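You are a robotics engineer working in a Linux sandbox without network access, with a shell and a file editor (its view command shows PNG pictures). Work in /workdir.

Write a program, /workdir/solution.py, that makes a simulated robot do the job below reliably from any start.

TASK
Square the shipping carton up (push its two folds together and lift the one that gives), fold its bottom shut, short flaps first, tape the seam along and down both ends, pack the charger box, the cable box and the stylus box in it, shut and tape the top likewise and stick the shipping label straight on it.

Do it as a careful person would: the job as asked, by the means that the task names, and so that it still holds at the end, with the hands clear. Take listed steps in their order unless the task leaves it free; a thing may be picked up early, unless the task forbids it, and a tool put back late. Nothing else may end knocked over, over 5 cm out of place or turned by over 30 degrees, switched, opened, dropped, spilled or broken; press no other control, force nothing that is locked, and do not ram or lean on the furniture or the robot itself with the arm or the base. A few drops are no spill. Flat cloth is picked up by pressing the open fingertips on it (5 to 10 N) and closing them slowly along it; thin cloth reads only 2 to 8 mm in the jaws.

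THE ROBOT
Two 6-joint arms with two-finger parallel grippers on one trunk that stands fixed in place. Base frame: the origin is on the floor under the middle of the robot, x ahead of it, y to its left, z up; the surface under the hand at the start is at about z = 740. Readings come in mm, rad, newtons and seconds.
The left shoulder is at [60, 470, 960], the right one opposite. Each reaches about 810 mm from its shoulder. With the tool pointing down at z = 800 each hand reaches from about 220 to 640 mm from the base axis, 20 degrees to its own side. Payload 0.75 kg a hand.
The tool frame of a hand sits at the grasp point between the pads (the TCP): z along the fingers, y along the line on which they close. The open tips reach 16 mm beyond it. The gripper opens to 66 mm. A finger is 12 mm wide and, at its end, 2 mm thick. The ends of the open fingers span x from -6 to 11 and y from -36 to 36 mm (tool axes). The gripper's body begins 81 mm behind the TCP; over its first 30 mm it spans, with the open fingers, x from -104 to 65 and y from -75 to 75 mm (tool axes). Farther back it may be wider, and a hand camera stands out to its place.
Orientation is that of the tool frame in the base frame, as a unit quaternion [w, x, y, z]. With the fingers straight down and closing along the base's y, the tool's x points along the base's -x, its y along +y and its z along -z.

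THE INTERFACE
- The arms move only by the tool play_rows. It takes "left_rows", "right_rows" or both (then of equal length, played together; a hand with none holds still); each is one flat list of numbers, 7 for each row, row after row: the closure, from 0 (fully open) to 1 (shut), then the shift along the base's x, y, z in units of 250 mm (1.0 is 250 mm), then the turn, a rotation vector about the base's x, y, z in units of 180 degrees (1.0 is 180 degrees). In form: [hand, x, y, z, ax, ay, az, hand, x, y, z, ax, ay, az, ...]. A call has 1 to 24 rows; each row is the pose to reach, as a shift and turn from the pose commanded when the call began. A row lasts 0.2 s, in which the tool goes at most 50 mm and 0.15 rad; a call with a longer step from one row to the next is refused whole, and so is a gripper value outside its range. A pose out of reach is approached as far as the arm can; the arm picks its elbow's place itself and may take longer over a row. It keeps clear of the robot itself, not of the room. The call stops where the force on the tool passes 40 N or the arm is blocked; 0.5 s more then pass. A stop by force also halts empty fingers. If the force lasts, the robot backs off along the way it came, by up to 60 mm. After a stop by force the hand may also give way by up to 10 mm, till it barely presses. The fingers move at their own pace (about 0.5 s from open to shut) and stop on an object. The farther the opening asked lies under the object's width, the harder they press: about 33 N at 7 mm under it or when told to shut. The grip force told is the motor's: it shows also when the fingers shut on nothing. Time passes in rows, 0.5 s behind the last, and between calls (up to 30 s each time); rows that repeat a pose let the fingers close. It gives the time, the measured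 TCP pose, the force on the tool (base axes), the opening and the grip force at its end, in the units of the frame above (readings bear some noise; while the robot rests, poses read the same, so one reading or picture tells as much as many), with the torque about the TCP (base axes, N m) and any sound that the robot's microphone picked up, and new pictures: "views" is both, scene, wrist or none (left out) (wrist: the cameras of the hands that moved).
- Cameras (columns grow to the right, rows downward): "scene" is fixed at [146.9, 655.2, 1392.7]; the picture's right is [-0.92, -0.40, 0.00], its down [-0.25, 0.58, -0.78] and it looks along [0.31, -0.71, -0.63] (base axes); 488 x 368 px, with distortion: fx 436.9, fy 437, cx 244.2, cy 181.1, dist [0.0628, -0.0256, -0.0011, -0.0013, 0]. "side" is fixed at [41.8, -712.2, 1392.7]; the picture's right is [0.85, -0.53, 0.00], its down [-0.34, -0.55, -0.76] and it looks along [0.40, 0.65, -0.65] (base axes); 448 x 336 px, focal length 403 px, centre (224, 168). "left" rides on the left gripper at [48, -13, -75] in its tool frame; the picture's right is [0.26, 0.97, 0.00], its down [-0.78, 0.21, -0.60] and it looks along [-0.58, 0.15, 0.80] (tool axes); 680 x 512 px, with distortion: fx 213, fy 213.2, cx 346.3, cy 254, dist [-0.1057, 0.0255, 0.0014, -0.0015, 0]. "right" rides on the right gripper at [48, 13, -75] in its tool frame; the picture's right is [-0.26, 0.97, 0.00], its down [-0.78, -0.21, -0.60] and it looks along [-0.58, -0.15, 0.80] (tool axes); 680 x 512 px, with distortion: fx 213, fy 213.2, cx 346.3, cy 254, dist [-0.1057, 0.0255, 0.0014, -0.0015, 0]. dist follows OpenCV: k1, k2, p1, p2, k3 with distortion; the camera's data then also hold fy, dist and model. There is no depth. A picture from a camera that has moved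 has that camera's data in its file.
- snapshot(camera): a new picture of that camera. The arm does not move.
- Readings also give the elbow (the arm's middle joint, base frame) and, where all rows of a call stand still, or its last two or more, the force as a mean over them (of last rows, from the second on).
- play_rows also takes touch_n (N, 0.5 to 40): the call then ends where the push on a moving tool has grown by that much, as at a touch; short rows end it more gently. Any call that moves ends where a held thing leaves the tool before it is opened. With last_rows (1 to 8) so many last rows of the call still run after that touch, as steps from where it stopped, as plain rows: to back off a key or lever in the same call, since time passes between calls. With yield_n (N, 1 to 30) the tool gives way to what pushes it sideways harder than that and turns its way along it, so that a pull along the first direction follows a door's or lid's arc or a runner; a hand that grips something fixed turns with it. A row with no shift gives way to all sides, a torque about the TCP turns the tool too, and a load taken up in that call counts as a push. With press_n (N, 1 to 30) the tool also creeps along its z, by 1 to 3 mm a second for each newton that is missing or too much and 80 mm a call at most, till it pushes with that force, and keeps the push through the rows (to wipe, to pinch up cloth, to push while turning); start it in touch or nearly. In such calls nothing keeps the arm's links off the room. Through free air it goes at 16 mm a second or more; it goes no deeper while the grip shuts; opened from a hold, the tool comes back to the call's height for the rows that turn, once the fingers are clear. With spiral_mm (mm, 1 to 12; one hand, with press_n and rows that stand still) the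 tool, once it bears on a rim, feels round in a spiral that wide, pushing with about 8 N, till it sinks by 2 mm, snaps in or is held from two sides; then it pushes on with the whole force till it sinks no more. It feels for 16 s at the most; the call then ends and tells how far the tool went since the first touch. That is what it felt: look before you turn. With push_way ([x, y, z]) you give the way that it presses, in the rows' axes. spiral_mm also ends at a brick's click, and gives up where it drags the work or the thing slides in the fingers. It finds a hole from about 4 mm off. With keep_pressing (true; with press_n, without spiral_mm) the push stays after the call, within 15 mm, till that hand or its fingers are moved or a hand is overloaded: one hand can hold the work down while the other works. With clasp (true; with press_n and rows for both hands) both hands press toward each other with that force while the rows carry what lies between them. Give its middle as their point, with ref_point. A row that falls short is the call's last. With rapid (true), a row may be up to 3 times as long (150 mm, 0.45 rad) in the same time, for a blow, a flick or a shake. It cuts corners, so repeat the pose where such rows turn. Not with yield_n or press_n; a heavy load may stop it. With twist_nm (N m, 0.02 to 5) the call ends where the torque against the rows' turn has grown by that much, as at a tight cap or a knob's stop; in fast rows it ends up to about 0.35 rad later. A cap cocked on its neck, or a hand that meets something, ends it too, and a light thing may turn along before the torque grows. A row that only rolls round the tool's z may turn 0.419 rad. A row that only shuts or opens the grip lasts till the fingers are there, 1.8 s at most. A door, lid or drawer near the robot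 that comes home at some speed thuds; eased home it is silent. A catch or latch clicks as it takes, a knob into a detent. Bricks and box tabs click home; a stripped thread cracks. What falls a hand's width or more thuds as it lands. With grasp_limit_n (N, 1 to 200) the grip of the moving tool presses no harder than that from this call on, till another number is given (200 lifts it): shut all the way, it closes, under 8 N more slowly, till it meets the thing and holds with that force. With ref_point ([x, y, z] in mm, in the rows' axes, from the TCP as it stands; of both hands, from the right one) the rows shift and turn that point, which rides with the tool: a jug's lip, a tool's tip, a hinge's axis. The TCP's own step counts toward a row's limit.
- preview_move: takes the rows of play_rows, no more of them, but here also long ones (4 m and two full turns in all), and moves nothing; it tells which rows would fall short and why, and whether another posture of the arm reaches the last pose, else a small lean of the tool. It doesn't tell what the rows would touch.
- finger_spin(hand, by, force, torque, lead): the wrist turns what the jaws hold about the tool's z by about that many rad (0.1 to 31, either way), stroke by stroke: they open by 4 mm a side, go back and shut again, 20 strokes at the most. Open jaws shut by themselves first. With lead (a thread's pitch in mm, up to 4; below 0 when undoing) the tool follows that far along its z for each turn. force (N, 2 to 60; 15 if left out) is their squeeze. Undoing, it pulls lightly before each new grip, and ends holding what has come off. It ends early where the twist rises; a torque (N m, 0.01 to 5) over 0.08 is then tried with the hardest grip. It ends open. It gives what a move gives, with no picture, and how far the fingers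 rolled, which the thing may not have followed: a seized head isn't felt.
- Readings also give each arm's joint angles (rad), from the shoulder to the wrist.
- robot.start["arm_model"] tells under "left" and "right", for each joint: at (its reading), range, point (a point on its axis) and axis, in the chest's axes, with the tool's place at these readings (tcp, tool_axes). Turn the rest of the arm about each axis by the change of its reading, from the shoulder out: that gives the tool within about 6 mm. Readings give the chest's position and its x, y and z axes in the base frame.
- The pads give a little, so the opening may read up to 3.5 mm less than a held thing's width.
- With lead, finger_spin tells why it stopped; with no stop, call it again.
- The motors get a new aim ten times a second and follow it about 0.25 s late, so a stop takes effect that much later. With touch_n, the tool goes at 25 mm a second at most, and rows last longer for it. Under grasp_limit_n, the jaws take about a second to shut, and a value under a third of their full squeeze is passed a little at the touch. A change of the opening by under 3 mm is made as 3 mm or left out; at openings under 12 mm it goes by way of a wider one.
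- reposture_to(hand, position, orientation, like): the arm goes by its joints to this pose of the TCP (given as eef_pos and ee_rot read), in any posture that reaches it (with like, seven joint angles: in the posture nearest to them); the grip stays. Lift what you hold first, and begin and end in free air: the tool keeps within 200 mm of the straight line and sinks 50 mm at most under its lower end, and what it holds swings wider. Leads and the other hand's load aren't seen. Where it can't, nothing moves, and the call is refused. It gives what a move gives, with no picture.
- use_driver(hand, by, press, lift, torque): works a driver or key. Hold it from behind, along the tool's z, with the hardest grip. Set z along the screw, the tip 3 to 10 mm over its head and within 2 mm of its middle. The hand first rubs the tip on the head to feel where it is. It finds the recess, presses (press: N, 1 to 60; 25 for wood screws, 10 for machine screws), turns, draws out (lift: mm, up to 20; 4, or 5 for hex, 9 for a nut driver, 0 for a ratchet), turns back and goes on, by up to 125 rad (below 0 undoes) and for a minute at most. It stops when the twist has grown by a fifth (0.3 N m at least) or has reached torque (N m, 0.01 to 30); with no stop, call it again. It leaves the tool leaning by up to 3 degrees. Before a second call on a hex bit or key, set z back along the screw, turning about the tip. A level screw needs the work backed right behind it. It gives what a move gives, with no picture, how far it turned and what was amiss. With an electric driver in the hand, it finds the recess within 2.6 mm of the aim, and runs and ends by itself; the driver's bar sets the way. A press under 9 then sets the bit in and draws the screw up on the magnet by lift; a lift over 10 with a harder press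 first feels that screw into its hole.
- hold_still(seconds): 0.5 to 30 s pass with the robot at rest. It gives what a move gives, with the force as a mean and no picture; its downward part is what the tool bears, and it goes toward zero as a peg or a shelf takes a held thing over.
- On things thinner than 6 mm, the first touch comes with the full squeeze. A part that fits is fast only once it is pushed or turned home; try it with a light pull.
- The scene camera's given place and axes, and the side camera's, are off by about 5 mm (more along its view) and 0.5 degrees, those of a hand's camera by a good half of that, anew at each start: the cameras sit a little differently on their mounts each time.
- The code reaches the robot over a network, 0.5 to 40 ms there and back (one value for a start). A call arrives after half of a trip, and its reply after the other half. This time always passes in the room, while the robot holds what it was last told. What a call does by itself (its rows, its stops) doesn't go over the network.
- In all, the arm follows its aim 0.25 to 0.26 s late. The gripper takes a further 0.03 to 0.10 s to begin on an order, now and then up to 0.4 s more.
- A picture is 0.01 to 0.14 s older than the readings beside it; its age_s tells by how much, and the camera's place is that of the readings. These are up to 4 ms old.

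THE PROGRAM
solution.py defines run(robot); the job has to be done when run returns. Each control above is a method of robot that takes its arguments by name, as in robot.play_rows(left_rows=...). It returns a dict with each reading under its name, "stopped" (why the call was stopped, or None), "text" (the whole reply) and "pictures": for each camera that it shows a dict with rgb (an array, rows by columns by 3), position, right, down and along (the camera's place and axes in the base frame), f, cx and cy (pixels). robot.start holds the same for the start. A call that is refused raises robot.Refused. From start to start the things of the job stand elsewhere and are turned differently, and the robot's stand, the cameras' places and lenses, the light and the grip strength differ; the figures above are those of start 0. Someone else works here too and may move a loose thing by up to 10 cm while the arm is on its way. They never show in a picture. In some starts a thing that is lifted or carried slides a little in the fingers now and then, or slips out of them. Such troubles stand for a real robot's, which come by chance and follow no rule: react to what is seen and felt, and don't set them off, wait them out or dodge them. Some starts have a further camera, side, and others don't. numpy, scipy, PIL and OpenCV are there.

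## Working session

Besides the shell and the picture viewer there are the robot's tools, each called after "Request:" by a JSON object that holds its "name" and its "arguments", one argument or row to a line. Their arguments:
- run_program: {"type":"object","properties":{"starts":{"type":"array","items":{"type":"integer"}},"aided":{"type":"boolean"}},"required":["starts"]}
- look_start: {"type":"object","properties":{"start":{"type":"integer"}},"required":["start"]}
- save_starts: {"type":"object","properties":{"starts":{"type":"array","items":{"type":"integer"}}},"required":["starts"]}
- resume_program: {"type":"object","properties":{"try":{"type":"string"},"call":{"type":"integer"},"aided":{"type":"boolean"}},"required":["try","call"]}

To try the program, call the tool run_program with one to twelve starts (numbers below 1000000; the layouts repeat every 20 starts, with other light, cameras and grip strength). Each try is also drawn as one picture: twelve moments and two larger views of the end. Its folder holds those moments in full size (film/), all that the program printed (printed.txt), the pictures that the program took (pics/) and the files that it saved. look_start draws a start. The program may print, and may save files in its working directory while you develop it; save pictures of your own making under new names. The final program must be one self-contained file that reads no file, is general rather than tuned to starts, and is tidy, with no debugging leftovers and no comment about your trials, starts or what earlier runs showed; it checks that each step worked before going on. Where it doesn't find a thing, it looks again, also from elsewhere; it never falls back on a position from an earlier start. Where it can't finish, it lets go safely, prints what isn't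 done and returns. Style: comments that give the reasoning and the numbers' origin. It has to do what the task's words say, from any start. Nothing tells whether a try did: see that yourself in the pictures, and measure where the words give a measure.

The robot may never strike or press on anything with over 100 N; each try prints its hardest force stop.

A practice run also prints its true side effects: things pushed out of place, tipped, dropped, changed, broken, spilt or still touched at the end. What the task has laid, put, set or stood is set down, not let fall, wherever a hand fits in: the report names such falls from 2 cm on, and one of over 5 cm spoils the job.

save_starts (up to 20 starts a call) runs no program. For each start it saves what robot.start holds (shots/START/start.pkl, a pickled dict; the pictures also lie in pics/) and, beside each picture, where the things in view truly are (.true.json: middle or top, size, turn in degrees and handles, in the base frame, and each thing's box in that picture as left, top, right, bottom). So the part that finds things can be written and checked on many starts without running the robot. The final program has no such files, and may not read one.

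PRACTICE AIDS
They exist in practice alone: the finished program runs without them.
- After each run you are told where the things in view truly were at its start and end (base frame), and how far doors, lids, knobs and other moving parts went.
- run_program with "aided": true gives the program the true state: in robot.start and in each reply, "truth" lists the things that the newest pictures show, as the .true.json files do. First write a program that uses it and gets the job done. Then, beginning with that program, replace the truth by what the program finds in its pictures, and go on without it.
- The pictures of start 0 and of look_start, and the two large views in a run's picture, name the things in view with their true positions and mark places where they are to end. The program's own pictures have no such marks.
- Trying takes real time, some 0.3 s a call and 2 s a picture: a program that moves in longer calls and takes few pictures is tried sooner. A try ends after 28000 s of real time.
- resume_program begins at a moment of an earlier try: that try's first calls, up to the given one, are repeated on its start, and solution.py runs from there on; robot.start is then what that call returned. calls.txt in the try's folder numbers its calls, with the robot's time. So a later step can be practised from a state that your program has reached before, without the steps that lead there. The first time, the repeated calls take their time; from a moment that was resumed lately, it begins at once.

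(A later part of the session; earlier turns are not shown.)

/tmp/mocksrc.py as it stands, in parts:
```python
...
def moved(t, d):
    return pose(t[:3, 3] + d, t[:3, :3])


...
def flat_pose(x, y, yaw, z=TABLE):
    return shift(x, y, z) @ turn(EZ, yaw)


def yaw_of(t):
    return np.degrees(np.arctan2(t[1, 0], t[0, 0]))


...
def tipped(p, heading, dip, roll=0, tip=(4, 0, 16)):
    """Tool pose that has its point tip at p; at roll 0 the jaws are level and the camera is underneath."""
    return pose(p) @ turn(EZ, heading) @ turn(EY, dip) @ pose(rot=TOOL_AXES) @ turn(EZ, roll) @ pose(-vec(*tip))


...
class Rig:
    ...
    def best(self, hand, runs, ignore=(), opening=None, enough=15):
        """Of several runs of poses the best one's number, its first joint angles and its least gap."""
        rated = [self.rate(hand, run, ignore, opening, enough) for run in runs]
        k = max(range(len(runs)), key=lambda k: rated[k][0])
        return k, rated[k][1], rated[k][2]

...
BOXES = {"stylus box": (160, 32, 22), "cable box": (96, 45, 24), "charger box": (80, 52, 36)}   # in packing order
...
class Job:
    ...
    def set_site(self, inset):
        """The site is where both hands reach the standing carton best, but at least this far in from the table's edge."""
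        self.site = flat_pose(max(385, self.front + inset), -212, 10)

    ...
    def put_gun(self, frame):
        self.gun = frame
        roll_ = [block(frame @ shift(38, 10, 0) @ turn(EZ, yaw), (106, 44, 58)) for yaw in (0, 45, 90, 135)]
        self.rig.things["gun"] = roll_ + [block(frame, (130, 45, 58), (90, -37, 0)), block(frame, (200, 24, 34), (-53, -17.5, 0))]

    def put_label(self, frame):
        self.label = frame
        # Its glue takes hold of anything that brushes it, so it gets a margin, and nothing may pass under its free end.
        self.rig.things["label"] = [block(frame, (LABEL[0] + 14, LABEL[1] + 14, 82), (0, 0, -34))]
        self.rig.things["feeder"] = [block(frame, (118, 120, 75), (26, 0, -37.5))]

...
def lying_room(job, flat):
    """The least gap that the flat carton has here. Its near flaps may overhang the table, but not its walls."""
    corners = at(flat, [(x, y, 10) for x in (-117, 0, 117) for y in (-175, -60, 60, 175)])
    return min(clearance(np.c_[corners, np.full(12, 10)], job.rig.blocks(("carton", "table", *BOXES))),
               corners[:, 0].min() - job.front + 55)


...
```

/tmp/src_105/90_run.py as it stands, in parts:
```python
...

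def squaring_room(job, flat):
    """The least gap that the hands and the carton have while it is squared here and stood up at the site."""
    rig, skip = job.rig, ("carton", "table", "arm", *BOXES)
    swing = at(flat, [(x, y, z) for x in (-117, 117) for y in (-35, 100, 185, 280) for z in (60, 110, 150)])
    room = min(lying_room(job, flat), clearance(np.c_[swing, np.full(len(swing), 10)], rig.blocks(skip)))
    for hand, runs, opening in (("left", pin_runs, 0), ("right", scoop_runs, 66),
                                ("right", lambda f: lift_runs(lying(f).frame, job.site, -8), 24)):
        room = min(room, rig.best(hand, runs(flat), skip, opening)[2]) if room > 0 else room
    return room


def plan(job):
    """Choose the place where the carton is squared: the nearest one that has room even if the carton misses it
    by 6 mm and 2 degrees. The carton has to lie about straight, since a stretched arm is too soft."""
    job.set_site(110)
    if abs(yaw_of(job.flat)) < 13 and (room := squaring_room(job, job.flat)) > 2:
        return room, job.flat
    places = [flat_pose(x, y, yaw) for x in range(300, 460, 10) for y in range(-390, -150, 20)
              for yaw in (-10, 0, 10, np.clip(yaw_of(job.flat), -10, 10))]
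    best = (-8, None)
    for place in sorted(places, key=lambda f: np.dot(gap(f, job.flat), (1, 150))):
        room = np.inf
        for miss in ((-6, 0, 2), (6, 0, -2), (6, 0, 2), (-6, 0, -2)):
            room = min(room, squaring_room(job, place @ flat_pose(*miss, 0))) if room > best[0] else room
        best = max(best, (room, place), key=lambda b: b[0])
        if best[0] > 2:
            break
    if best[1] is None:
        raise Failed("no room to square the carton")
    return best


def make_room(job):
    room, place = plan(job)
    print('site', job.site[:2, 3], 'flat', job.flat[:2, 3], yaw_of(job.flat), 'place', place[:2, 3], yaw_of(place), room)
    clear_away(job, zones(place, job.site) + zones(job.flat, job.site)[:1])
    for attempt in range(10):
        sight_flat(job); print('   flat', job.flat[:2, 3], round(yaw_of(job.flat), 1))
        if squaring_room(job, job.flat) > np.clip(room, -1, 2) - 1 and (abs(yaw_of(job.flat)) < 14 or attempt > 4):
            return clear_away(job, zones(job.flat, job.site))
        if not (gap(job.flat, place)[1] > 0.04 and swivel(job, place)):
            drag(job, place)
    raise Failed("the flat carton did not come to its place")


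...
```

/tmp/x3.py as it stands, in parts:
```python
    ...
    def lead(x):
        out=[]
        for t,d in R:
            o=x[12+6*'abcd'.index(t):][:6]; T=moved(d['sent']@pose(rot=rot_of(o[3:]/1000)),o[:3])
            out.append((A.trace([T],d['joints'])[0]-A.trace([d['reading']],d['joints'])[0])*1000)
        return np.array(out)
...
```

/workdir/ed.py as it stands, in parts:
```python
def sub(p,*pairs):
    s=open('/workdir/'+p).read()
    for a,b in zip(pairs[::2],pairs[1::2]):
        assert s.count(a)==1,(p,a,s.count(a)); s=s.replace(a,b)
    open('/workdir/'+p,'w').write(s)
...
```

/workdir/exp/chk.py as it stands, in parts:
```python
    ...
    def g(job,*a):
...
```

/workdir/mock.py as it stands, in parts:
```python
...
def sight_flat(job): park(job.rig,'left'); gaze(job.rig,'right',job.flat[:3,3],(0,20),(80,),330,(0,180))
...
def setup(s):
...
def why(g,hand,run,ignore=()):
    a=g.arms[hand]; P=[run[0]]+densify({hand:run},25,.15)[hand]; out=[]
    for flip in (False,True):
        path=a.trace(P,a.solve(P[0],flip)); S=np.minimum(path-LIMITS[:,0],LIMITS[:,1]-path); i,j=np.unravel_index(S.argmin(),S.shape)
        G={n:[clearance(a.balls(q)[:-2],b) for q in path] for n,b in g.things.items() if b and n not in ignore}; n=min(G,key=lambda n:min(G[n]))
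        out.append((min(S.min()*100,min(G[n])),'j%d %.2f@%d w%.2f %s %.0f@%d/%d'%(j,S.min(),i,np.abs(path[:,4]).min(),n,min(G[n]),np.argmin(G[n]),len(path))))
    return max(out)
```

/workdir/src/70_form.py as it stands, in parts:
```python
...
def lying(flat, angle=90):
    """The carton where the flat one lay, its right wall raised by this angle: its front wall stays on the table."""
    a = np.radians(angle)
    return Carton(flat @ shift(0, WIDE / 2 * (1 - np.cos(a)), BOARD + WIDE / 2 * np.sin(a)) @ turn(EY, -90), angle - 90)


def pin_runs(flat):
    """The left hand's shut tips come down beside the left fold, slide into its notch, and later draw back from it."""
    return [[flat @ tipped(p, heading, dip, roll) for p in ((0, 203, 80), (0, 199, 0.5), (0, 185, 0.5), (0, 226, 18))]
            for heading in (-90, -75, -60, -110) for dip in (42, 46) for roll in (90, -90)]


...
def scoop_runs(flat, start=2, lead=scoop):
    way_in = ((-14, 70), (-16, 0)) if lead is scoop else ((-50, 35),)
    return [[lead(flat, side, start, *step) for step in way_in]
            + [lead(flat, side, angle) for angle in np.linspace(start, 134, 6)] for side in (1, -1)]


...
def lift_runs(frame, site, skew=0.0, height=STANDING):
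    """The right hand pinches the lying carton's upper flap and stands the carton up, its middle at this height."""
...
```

```bash
cd /workdir && cat > /tmp/l9.py <<'E'
import sys; sys.path.insert(0,'/workdir')
sys.argv=sys.argv[:1]
from mock import *
import mock
for s,places in ((9,[(320,-350,-6),(326,-317,0),(360,-390,0),(352,-389,0),(330,-330,-10),(340,-370,-10)]),(8,[(320,-290,-10),(330,-310,0),(340,-330,0)])):
    job=setup(s); job.set_site(110); g=job.rig; skip=("carton","table","arm",*BOXES)
    print('layout',s,'gun',job.gun[:2,3],'label',job.label[:2,3],'front',job.front)
    for p in places:
        f=flat_pose(*p); print(p,'lying %.1f'%lying_room(job,f))
        R=pin_runs(f); W=sorted([(why(g,'left',r,skip),k) for k,r in enumerate(R)],reverse=True)[:3]; print('   L',W)
        g.arms['left'].opening=0; print('   Lbest',g.best('left',R,skip,0)[::2])
        R=scoop_runs(f); print('   R',g.best('right',R,skip,66)[::2],[why(g,'right',r,skip) for r in R])
        R=lift_runs(lying(f).frame,job.site,-8); print('   lift',g.best('right',R,skip,24)[::2])
E
python3 /tmp/l9.py; grep -n -E "ready|pushed|lifted|^#[0-9]+  l|SLID" runs/107_start112/out.txt | cut -c1-210 | head -60
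```

```text
layout 9 gun [ 330.6 -637. ] label [423.  35.] front 177
(320, -350, -6) lying 35.0
   L [((np.float64(5.274730554312818), 'j1 0.15@5 w0.31 feeder 5@7/8'), 6), ((np.float64(3.1661655254322305), 'j1 0.16@5 w0.14 label 3@7/8'), 10), ((np.float64(2.829449893261838), 'j1 0.16@5 w0.28 label 3@7/8'), 4)]
   Lbest (6, np.float64(5.274730554312818))
   R (0, np.float64(4.406875678201725)) [(np.float64(4.406875678201725), 'j2 0.69@14 w0.70 gun 4@3/21'), (np.float64(-0.1548878477051403), 'j3 0.44@0 w0.69 gun -0@3/21')]
   lift (5, np.float64(7.926875817990663))
(326, -317, 0) lying 41.5
   L [((np.float64(-2.5470036939196348), 'j1 0.27@5 w0.08 robot -3@4/8'), 10), ((np.float64(-5.55316390506016), 'j1 0.28@5 w0.10 robot -6@5/8'), 8), ((np.float64(-6.297968144704612), 'j1 0.28@5 w0.15 label -6@7/8'), 4)]
   Lbest (4, np.float64(-6.297968144704612))
   R (0, np.float64(-1.7860464362763366)) [(np.float64(-1.7860464362763366), 'j2 0.76@14 w0.72 gun -2@3/21'), (np.float64(-4.40940856050544), 'j3 0.45@0 w0.71 gun -4@3/21')]
   lift (5, np.float64(7.926875817990663))
(360, -390, 0) lying -7.9
   L [((np.float64(-1.329402615759201), 'j1 -0.01@5 w0.18 feeder 3@7/8'), 9), ((np.float64(-1.9626532444267042), 'j1 -0.02@5 w0.19 robot 28@6/8'), 8), ((np.float64(-1.9810409568027154), 'j1 -0.02@5 w0.25 label 26@7/8'), 4)]
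   Lbest (0, -inf)
   R (0, np.float64(-33.20723097044987)) [(np.float64(-33.20723097044987), 'j5 0.01@20 w0.83 gun -33@3/21'), (np.float64(-33.217843846990945), 'j5 0.01@20 w0.82 gun -33@4/21')]
   lift (1, np.float64(-0.7635068652089672))
(352, -389, 0) lying -5.4
   L [((np.float64(0.8856227319298249), 'j1 0.01@5 w0.17 label 5@7/8'), 9), ((np.float64(0.5088487769150163), 'j1 0.01@5 w0.23 label 30@7/8'), 4), ((np.float64(0.2516519516196247), 'j1 0.00@5 w0.18 robot 20@5/8'), 8)]
   Lbest (0, -inf)
   R (0, np.float64(-31.14826337433925)) [(np.float64(-31.14826337433925), 'j5 0.01@20 w0.82 gun -31@3/21'), (np.float64(-32.26664918128074), 'j5 0.01@20 w0.81 gun -32@3/21')]
   lift (1, np.float64(0.236493134790976))
(330, -330, -10) lying 35.0
   L [((np.float64(-12.301864758007355), 'j1 0.18@5 w0.20 feeder -12@4/8'), 11), ((np.float64(-14.390310920540415), 'j1 0.19@5 w0.18 label -14@7/8'), 10), ((np.float64(-17.87625532161929), 'j5 0.15@7 w0.42 feeder -18@7/8'), 6)]
   Lbest (11, np.float64(-12.301864758007355))
   R (0, np.float64(19.539833920185465)) [(np.float64(19.539833920185465), 'j2 0.64@4 w0.67 gun 20@3/21'), (np.float64(16.282766860245673), 'j3 0.46@20 w0.66 gun 16@3/21')]
   lift (5, np.float64(7.926875817990663))
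(340, -370, -10) lying 17.4
   L [((np.float64(4.298061607342585), 'j1 0.04@5 w0.19 feeder 8@7/8'), 8), ((np.float64(1.4865787634485095), 'j1 0.01@5 w0.30 feeder 12@7/8'), 10), ((np.float64(-3.229104118871639), 'j1 0.01@5 w0.31 label -3@7/8'), 11)]
   Lbest (8, np.float64(8.230037700076743))
   R (0, np.float64(-4.342243390582809)) [(np.float64(-4.342243390582809), 'j2 0.74@14 w0.72 gun -4@3/21'), (np.float64(-12.342095897633145), 'j3 0.44@0 w0.70 gun -12@3/21')]
   lift (5, np.float64(7.926875817990776))
layout 8 gun [ 348.9 -582.3] label [470.  54.] front 186
(320, -290, -10) lying 12.7
   L [((np.float64(16.608822421916273), 'j1 0.31@5 w0.12 label 17@7/8'), 8), ((np.float64(16.608822421916216), 'j1 0.31@5 w0.12 label 17@7/8'), 10), ((np.float64(-1.5721572047734753), 'j1 0.28@5 w0.37 label -2@7/8'), 6)]
   Lbest (10, np.float64(16.608822421916216))
   R (0, np.float64(30.620758823778992)) [(np.float64(30.620758823778992), 'j2 0.55@4 w0.63 gun 31@4/21'), (np.float64(13.007072394834893), 'j3 0.42@20 w0.62 robot 13@3/21')]
   lift (5, np.float64(7.926875817990663))
(330, -310, 0) lying 19.6
   L [((np.float64(24.963162916788594), 'j1 0.25@5 w0.41 label 25@7/8'), 0), ((np.float64(24.92652292587615), 'j1 0.25@5 w0.41 label 26@7/8'), 2), ((np.float64(24.59204936217307), 'j3 0.27@0 w0.06 label 25@7/8'), 11)]
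   Lbest (0, np.float64(25.033773504548947))
   R (0, np.float64(-23.61116837888983)) [(np.float64(-23.61116837888983), 'j2 0.77@4 w0.72 gun -24@3/21'), (np.float64(-23.81958808334639), 'j3 0.46@0 w0.71 gun -24@4/21')]
   lift (5, np.float64(7.926875817990663))
(340, -330, 0) lying -2.7
   L [((np.float64(22.3769824616054), 'j1 0.23@5 w0.10 label 22@7/8'), 11), ((np.float64(22.148356631655), 'j1 0.22@5 w0.19 robot 24@4/8'), 6), ((np.float64(22.080214710375742), 'j1 0.23@5 w0.17 robot 22@5/8'), 4)]
   Lbest (6, np.float64(23.63631774092096))
   R (0, np.float64(-25.6132324690941)) [(np.float64(-25.6132324690941), 'j5 -0.17@20 w0.75 gun -26@4/21'), (np.float64(-26.835344977485363), 'j5 -0.18@20 w0.74 gun -27@4/21')]
   lift (5, np.float64(7.926875817990549))
28:  #103 SLID shipping carton [455.0, -258.0, 742.0] -100.0 -> [429.0, -257.0, 742.0] -90.0 since 102
34:   ready [   2.5 -202.6   12.4]
35:#119  l[ 422 -130  749] e[ 2 -2  4] F[-6  8  8] w0 r[ 430 -517  782] e[ 2 -1  3] F[11 -2 12] w65 C [ 429 -257  742] y-90 t0 wall 2,2 b:0,0,0?,0 t:0,0,0?,0
36:   pushed [  -5.1 -186.8    4.5] up 0.0 apart 371.1 inward 22
37:#124  l[ 428 -143  749] e[8 3 4] F[-10  25  13] w0 r[ 424 -500  774] e[ -4 -22  -9] F[ 12 -26  -2] w66 C [ 430 -259  744] y-91 t1 wall 2,2 b:0,0,0,0 t:0,0,0?,0
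38:   lifted [  -6.4 -182.6   56.3] apart 371.8 inward 20
40:   ready [  -0.3 -201.2   11.1]
41:#132  l[ 423 -128  749] e[3 0 4] F[  7 -14  -6] w0 r[ 428 -515  781] e[0 1 0] F[10 -4 -9] w66 C [ 428 -256  742] y-92 t0 wall 2,2 b:0,0,0?,0 t:0,0,0?,0
42:   pushed [   0.9 -143.4   21. ] up 2.0 apart 326.9 inward 42
43:#141  l[ 427 -144  749] e[8 2 4] F[-6 16  7] w0 r[ 430 -457  791] e[1 1 2] F[12 -4 -6] w66 C [ 426 -263  742] y-90 t0 wall 2,2 b:0,0,0,0 t:0,0,0?,0
44:   ready [  -0.  -200.8    6.6]
45:#145  l[ 422 -129  749] e[ 2 -1  4] F[  9 -15  -7] w0 r[ 428 -515  776] e[0 1 0] F[ 8 -5 -4] w66 C [ 426 -263  742] y-90 t0 wall 2,2 b:0,0,0?,0 t:0,0,0?,0
46:   pushed [   2.4 -180.9   10.6] up -2.0 apart 371.6 inward 27
47:#151  l[ 438 -137  749] e[18  9  4] F[-8 28 12] w0 r[ 431 -494  780] e[  2 -21  -2] F[ 10 -24  -6] w66 C [ 432 -254  744] y-91 t1 wall 2,2 b:0,0,0?,0 t:0,0,0,0
48:   lifted [  -0.2 -155.6   62.7] apart 343.3 inward 20
50:   ready [  -0.9 -202.6   13.3]
51:#156  l[ 421 -128  749] e[2 0 4] F[ 10 -17  -8] w0 r[ 428 -517  783] e[-1 -1  0] F[ 8 -4 -9] w66 C [ 430 -264  742] y-91 t0 wall 2,2 b:0,0,0?,0 t:0,0,0?,0
52:   pushed [   0.  -145.    22.4] up 4.0 apart 327.4 inward 42
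53:#165  l[ 424 -146  749] e[4 0 4] F[-7 16  7] w0 r[ 429 -459  792] e[ 0 -1  1] F[12 -4 -7] w66 C [ 430 -264  742] y-91 t0 wall 2,2 b:0,0,0,0 t:0,0,0?,0
54:   ready [   0.8 -202.2    5. ]
55:#168  l[ 420 -130  749] e[ 0 -2  4] F[  9 -19  -7] w0 r[ 429 -516  775] e[1 0 0] F[ 4 -2  4] w66 C [ 430 -264  742] y-91 t0 wall 2,2 b:0,0,0?,0 t:0,0,0?,0
56:   pushed [   2.3 -182.6   11.2] up -4.0 apart 371.7 inward 27
57:#174  l[ 436 -139  749] e[17  7  4] F[-9 30 12] w0 r[ 431 -496  780] e[  2 -23   0] F[  9 -23  -6] w66 C [ 433 -256  744] y-91 t1 wall 2,2 b:0,0,0,0 t:0,0,0?,0
58:   lifted [   1.5 -157.7   66.3] apart 344.8 inward 20
60:   ready [  -0.7 -201.2   10.2]
61:#179  l[ 422 -129  749] e[ 2 -1  4] F[  9 -16  -7] w0 r[ 428 -515  780] e[0 1 0] F[ 3 -1 -7] w66 C [ 432 -273  744] y-91 t1 wall 2,2 b:0,0,0?,0 t:0,0,0?,0
62:   pushed [   1.1 -144.4   18.7] up 1.0 apart 325.3 inward 42
63:#188  l[ 424 -147  749] e[ 5 -1  4] F[-8 16  8] w0 r[ 430 -459  789] e[ 1 -1  0] F[12 -4 -7] w66 C [ 431 -262  746] y-90 t2 wall 2,2 b:0,0,0,0 t:0,0,0?,0
64:   ready [   2.7 -204.6   16.3]
65:#193  l[ 422 -130  749] e[ 3 -2  4] F[  7 -11  -6] w0 r[ 431 -519  786] e[ 3 -3  1] F[10 -4 -8] w66 C [ 430 -262  742] y-90 t0 wall 2,2 b:0,0,0?,0 t:0,0,0?,0
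66:   pushed [   2.1 -145.8   24.5] up 6.0 apart 328.6 inward 42
67:#202  l[ 424 -145  749] e[4 1 4] F[-9 20  8] w0 r[ 431 -460  794] e[ 2 -2  1] F[12 -4 -7] w66 C [ 430 -263  742] y-90 t0 wall 2,2 b:0,0,0,0 t:0,0,0?,0
70:#203  l[ 420 -131  749] e[ 0 -3  4] F[ 12 -21  -8] w0 r[ 431 -517  791] e[ 2 -2  2] F[-8  3  4] w66 C [ 430 -263  742] y-90 t0 wall 2,2 b:0,0,0?,0 t:0,0,0?,0
78:  #235 SLID shipping carton [432.0, -263.0, 742.0] -90.0 -> [418.0, -252.0, 742.0] -90.0 since 234
84:   ready [  -0.4 -200.7    8.2]
85:#252  l[ 404 -123  750] e[ 2 -1  4] F[-4  9  6] w0 r[ 413 -508  778] e[ 0  1 -1] F[ 7 -1 -8] w66 C [ 412 -250  742] y-90 t0 wall 2,2 b:0,0,0?,0 t:0,0,0?,0
86:   pushed [   4.3 -181.4   15.2] up 0.0 apart 372.6 inward 27
87:#258  l[ 418 -131  750] e[16  9  4] F[-8 28 13] w0 r[ 417 -488  784] e[  4 -22   0] F[ 11 -24  -5] w66 C [ 419 -247  742] y-91 t0 wall 4,4 b:0,0,0,0 t:0,0,0?,0
88:   lifted [   2.7 -167.1   67.8] apart 365.6 inward 20
```

View /workdir/runs/107_start109/film.png

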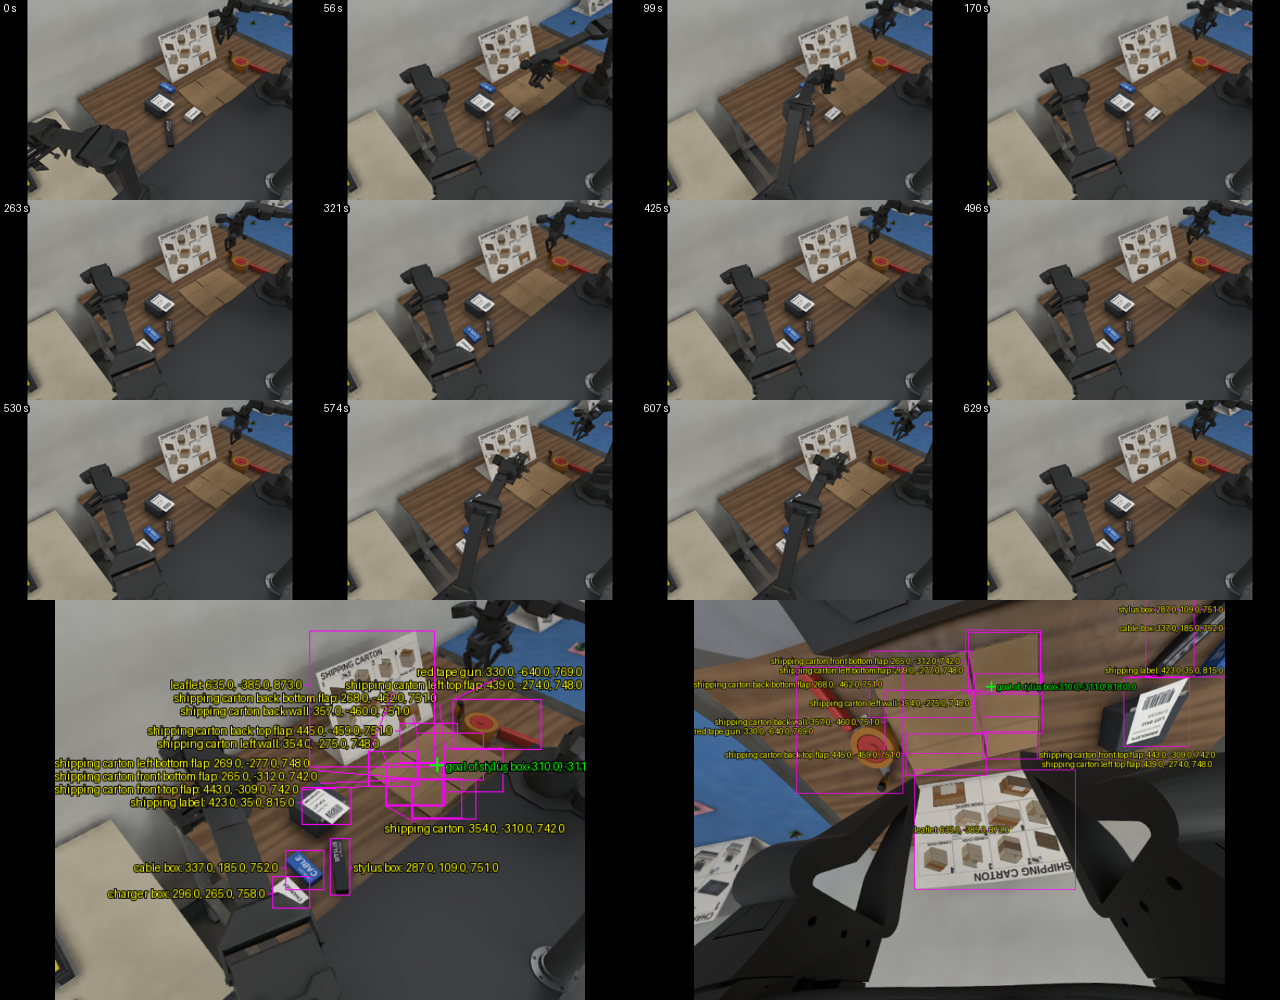

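```bash
cd /workdir && python3 - <<'E'
import sys; sys.path.insert(0,'/workdir')
from ed import sub
p='src/90_run.py'
sub(p,'''def squaring_room(job, flat):
    """The least gap that the hands and the carton have while it is squared here and stood up at the site."""''',
'''def squaring_room(job, flat, least):
    """The least gap that the hands and the carton have while it is squared here and stood up at the site.
    The search ends at the first gap that is no more than the least one of interest."""''')
sub(p,"opening)[2]) if room > 0 else room","opening)[2]) if room > least else room")
sub(p,"(room := squaring_room(job, job.flat)) > 2","(room := squaring_room(job, job.flat, 2)) > 2")
sub(p,"place @ flat_pose(*miss, 0))) if room","place @ flat_pose(*miss, 0), best[0])) if room")
sub(p,"""    for attempt in range(10):
        sight_flat(job)""","""    need = np.clip(room, -1, 2) - 1
    for attempt in range(10):
        sight_flat(job)""")
sub(p,"squaring_room(job, job.flat) > np.clip(room, -1, 2) - 1 and","squaring_room(job, job.flat, need) > need and")
E
cat > /tmp/rooms.py <<'E'
import sys,os; sys.path.insert(0,'/workdir')
L=list(map(int,sys.argv[1:])); sys.argv=sys.argv[:1]
import mock
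from mock import *
IN=float(os.environ.get('IN',-16)); PIN=float(os.environ.get('PIN',199))
def scoop_runs2(flat,start=2,lead=scoop):
    return [[lead(flat,side,start,*st_) for st_ in ((-14,70),(IN,0))]+[lead(flat,side,a) for a in np.linspace(start,134,6)] for side in (1,-1)]
mock.scoop_runs=scoop_runs2
def pin_runs2(flat):
    return [[flat @ tipped(p, heading, dip, roll) for p in ((0, PIN+4, 80), (0, PIN, 0.5), (0, 185, 0.5), (0, 226, 18))]
            for heading in (-90, -75, -60, -110) for dip in (42, 46) for roll in (90, -90)]
mock.pin_runs=pin_runs2
for s in L:
    job=setup(s); t=time.time()
    try:
        room,p=plan(job); g=job.rig; skip=("carton","table","arm",*BOXES)
        print(s,'IN',IN,'PIN',PIN,'place',p[:2,3],round(yaw_of(p),1),'room %.1f'%room,'nominal lying %.1f L %.1f R %.1f lift %.1f'%(lying_room(job,p),g.best('left',pin_runs2(p),skip,0)[2],g.best('right',scoop_runs2(p),skip,66)[2],g.best('right',lift_runs(lying(p).frame,job.site,-8),skip,24)[2]),'%.0fs'%(time.time()-t),flush=True)
    except Failed as e: print(s,IN,PIN,e)
E
export OMP_NUM_THREADS=1 OPENBLAS_NUM_THREADS=1
(IN=-16 PIN=199 python3 /tmp/rooms.py 8 9; IN=-8 PIN=199 python3 /tmp/rooms.py 8 9) > /tmp/r1.txt 2>&1 &
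(IN=0 PIN=191 python3 /tmp/rooms.py 8 9; IN=-16 PIN=191 python3 /tmp/rooms.py 8 9) > /tmp/r2.txt 2>&1; wait; cat /tmp/r1.txt /tmp/r2.txt
```

```text
8 IN -16.0 PIN 199.0 place [ 320. -290.] -10.0 room -1.6 nominal lying 12.7 L 16.6 R 30.6 lift 7.9 6s
9 IN -16.0 PIN 199.0 place [ 320. -370.] -10.0 room -2.4 nominal lying 6.2 L 16.2 R 15.5 lift 7.9 14s
8 IN -8.0 PIN 199.0 place [ 320. -290.] -10.0 room -1.6 nominal lying 12.7 L 16.6 R 30.4 lift 7.9 6s
9 IN -8.0 PIN 199.0 place [ 320. -350.] -6.0 room -1.8 nominal lying 35.0 L 5.3 R 6.7 lift 7.9 13s
8 IN 0.0 PIN 191.0 place [ 320. -290.] -10.0 room -1.6 nominal lying 12.7 L 16.6 R 30.6 lift 7.9 6s
9 IN 0.0 PIN 191.0 place [ 320. -350.] -6.0 room -0.7 nominal lying 35.0 L 5.3 R 9.7 lift 7.9 12s
8 IN -16.0 PIN 191.0 place [ 320. -290.] -10.0 room -1.6 nominal lying 12.7 L 16.6 R 30.6 lift 7.9 5s
9 IN -16.0 PIN 191.0 place [ 320. -370.] -10.0 room -2.4 nominal lying 6.2 L 16.2 R 15.5 lift 7.9 14s
```

```bash
cd /workdir && cat > /tmp/rooms2.py <<'E'
import sys,os; sys.path.insert(0,'/workdir')
L=list(map(int,sys.argv[1:])); sys.argv=sys.argv[:1]
from mock import *
R=np.random.default_rng(1)
for s in L:
  out=[]
  for k in range(6 if s in (8,9) else 3):
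    job=setup(s); t=time.time()
    d=R.normal(size=2)*3
    job.put_gun(moved(job.gun,np.r_[d+R.normal(size=2)*4,0])); job.put_label(moved(job.label,np.r_[d+R.normal(size=2)*3,0])); job.front+=R.normal()*4
    try:
        room,p=plan(job); g=job.rig; skip=("carton","table","arm",*BOXES)
        ok=np.mean([squaring_room(job,p@flat_pose(*(R.normal(size=3)*(7,5,2.5)),0),n)>n for n in [np.clip(room,-1,2)-1]*20])
        out.append('(%.0f,%.0f,%.0f) r%.1f n%.0f ok%.2f'%(*p[:2,3],yaw_of(p),room,squaring_room(job,p,-99),ok))
    except Failed as e: out.append(str(e))
  print(s,' | '.join(out),flush=True)
E
export OMP_NUM_THREADS=1 OPENBLAS_NUM_THREADS=1
python3 /tmp/rooms2.py 8 0 1 2 3 4 5 6 7 10 > /tmp/r1.txt 2>&1 &
python3 /tmp/rooms2.py 9 11 12 13 14 15 16 17 18 19 > /tmp/r2.txt 2>&1; wait; cat /tmp/r1.txt /tmp/r2.txt
```

```text
8 (320,-290,-10) r-1.6 n5 ok0.75 | (320,-290,-10) r-1.6 n5 ok0.45 | (320,-290,-10) r-1.6 n5 ok0.55 | (320,-290,-10) r-2.0 n5 ok0.80 | (320,-290,-10) r-1.6 n5 ok0.80 | (320,-290,-10) r-1.6 n5 ok0.75
0 (372,-184,-2) r7.9 n8 ok1.00 | (372,-184,-2) r7.9 n8 ok0.80 | (372,-184,-2) r7.9 n8 ok0.75
1 (320,-298,-1) r7.9 n8 ok0.70 | (320,-298,-1) r7.9 n8 ok0.45 | (320,-298,-1) r7.9 n8 ok0.65
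2 (370,-270,0) r3.8 n8 ok0.95 | (350,-270,0) r7.7 n8 ok0.85 | (360,-290,0) r3.8 n8 ok0.90
3 (430,-270,-10) r5.4 n10 ok1.00 | (410,-270,-10) r7.9 n9 ok0.95 | (430,-270,-10) r4.5 n8 ok0.95
4 (350,-270,0) r7.9 n8 ok0.85 | (375,-249,0) r3.6 n4 ok0.20 | (360,-270,0) r7.5 n8 ok0.85
5 (420,-210,10) r7.0 n7 ok0.95 | (430,-210,10) r5.2 n9 ok0.90 | (440,-210,10) r3.3 n11 ok0.90
6 (400,-350,0) r5.3 n7 ok0.70 | (400,-350,0) r7.9 n8 ok0.90 | (400,-350,0) r2.0 n5 ok0.75
7 (340,-370,0) r2.4 n6 ok0.75 | (370,-370,0) r7.3 n7 ok0.80 | (370,-370,0) r6.6 n7 ok0.80
10 (400,-230,10) r3.4 n8 ok0.85 | (400,-230,10) r8.1 n8 ok1.00 | (400,-230,10) r4.0 n8 ok0.85
9 (330,-350,-10) r-1.0 n2 ok0.75 | (320,-370,-10) r-4.2 n4 ok0.50 | (320,-370,-10) r-1.6 n5 ok0.65 | (320,-370,-10) r-1.7 n5 ok0.70 | (320,-350,-10) r-1.6 n5 ok0.85 | (320,-350,-6) r-0.7 n5 ok0.65
11 (330,-350,0) r3.3 n8 ok0.90 | (330,-350,0) r3.3 n8 ok0.85 | (330,-350,0) r3.3 n8 ok0.95
12 (410,-330,0) r7.3 n8 ok0.95 | (390,-330,-10) r2.6 n8 ok0.90 | (380,-330,-10) r7.3 n8 ok0.90
13 (420,-270,0) r3.8 n8 ok0.95 | (410,-270,0) r2.7 n8 ok0.90 | (410,-270,0) r5.8 n8 ok1.00
14 (350,-170,-2) r4.7 n8 ok0.95 | (360,-170,-2) r2.4 n5 ok0.75 | (360,-170,-2) r3.0 n8 ok0.95
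15 (330,-350,-10) r5.3 n6 ok0.75 | (330,-350,-10) r4.3 n8 ok0.65 | (340,-350,-10) r7.2 n8 ok0.70
16 (430,-310,-8) r11.4 n14 ok0.80 | (440,-330,0) r11.7 n14 ok0.85 | (430,-310,-8) r7.2 n14 ok0.90
17 (400,-350,0) r5.3 n7 ok0.70 | (380,-330,0) r2.1 n8 ok0.65 | (400,-350,0) r2.0 n5 ok0.75
18 (450,-270,0) r4.2 n8 ok0.85 | (450,-270,0) r11.9 n16 ok1.00 | (450,-270,0) r11.2 n16 ok1.00
19 (370,-250,0) r2.2 n5 ok0.95 | (390,-250,0) r5.4 n8 ok0.90 | (370,-250,0) r2.2 n4 ok1.00
```

```bash
cd /workdir && ./go 3
```

```text
(no output)
```

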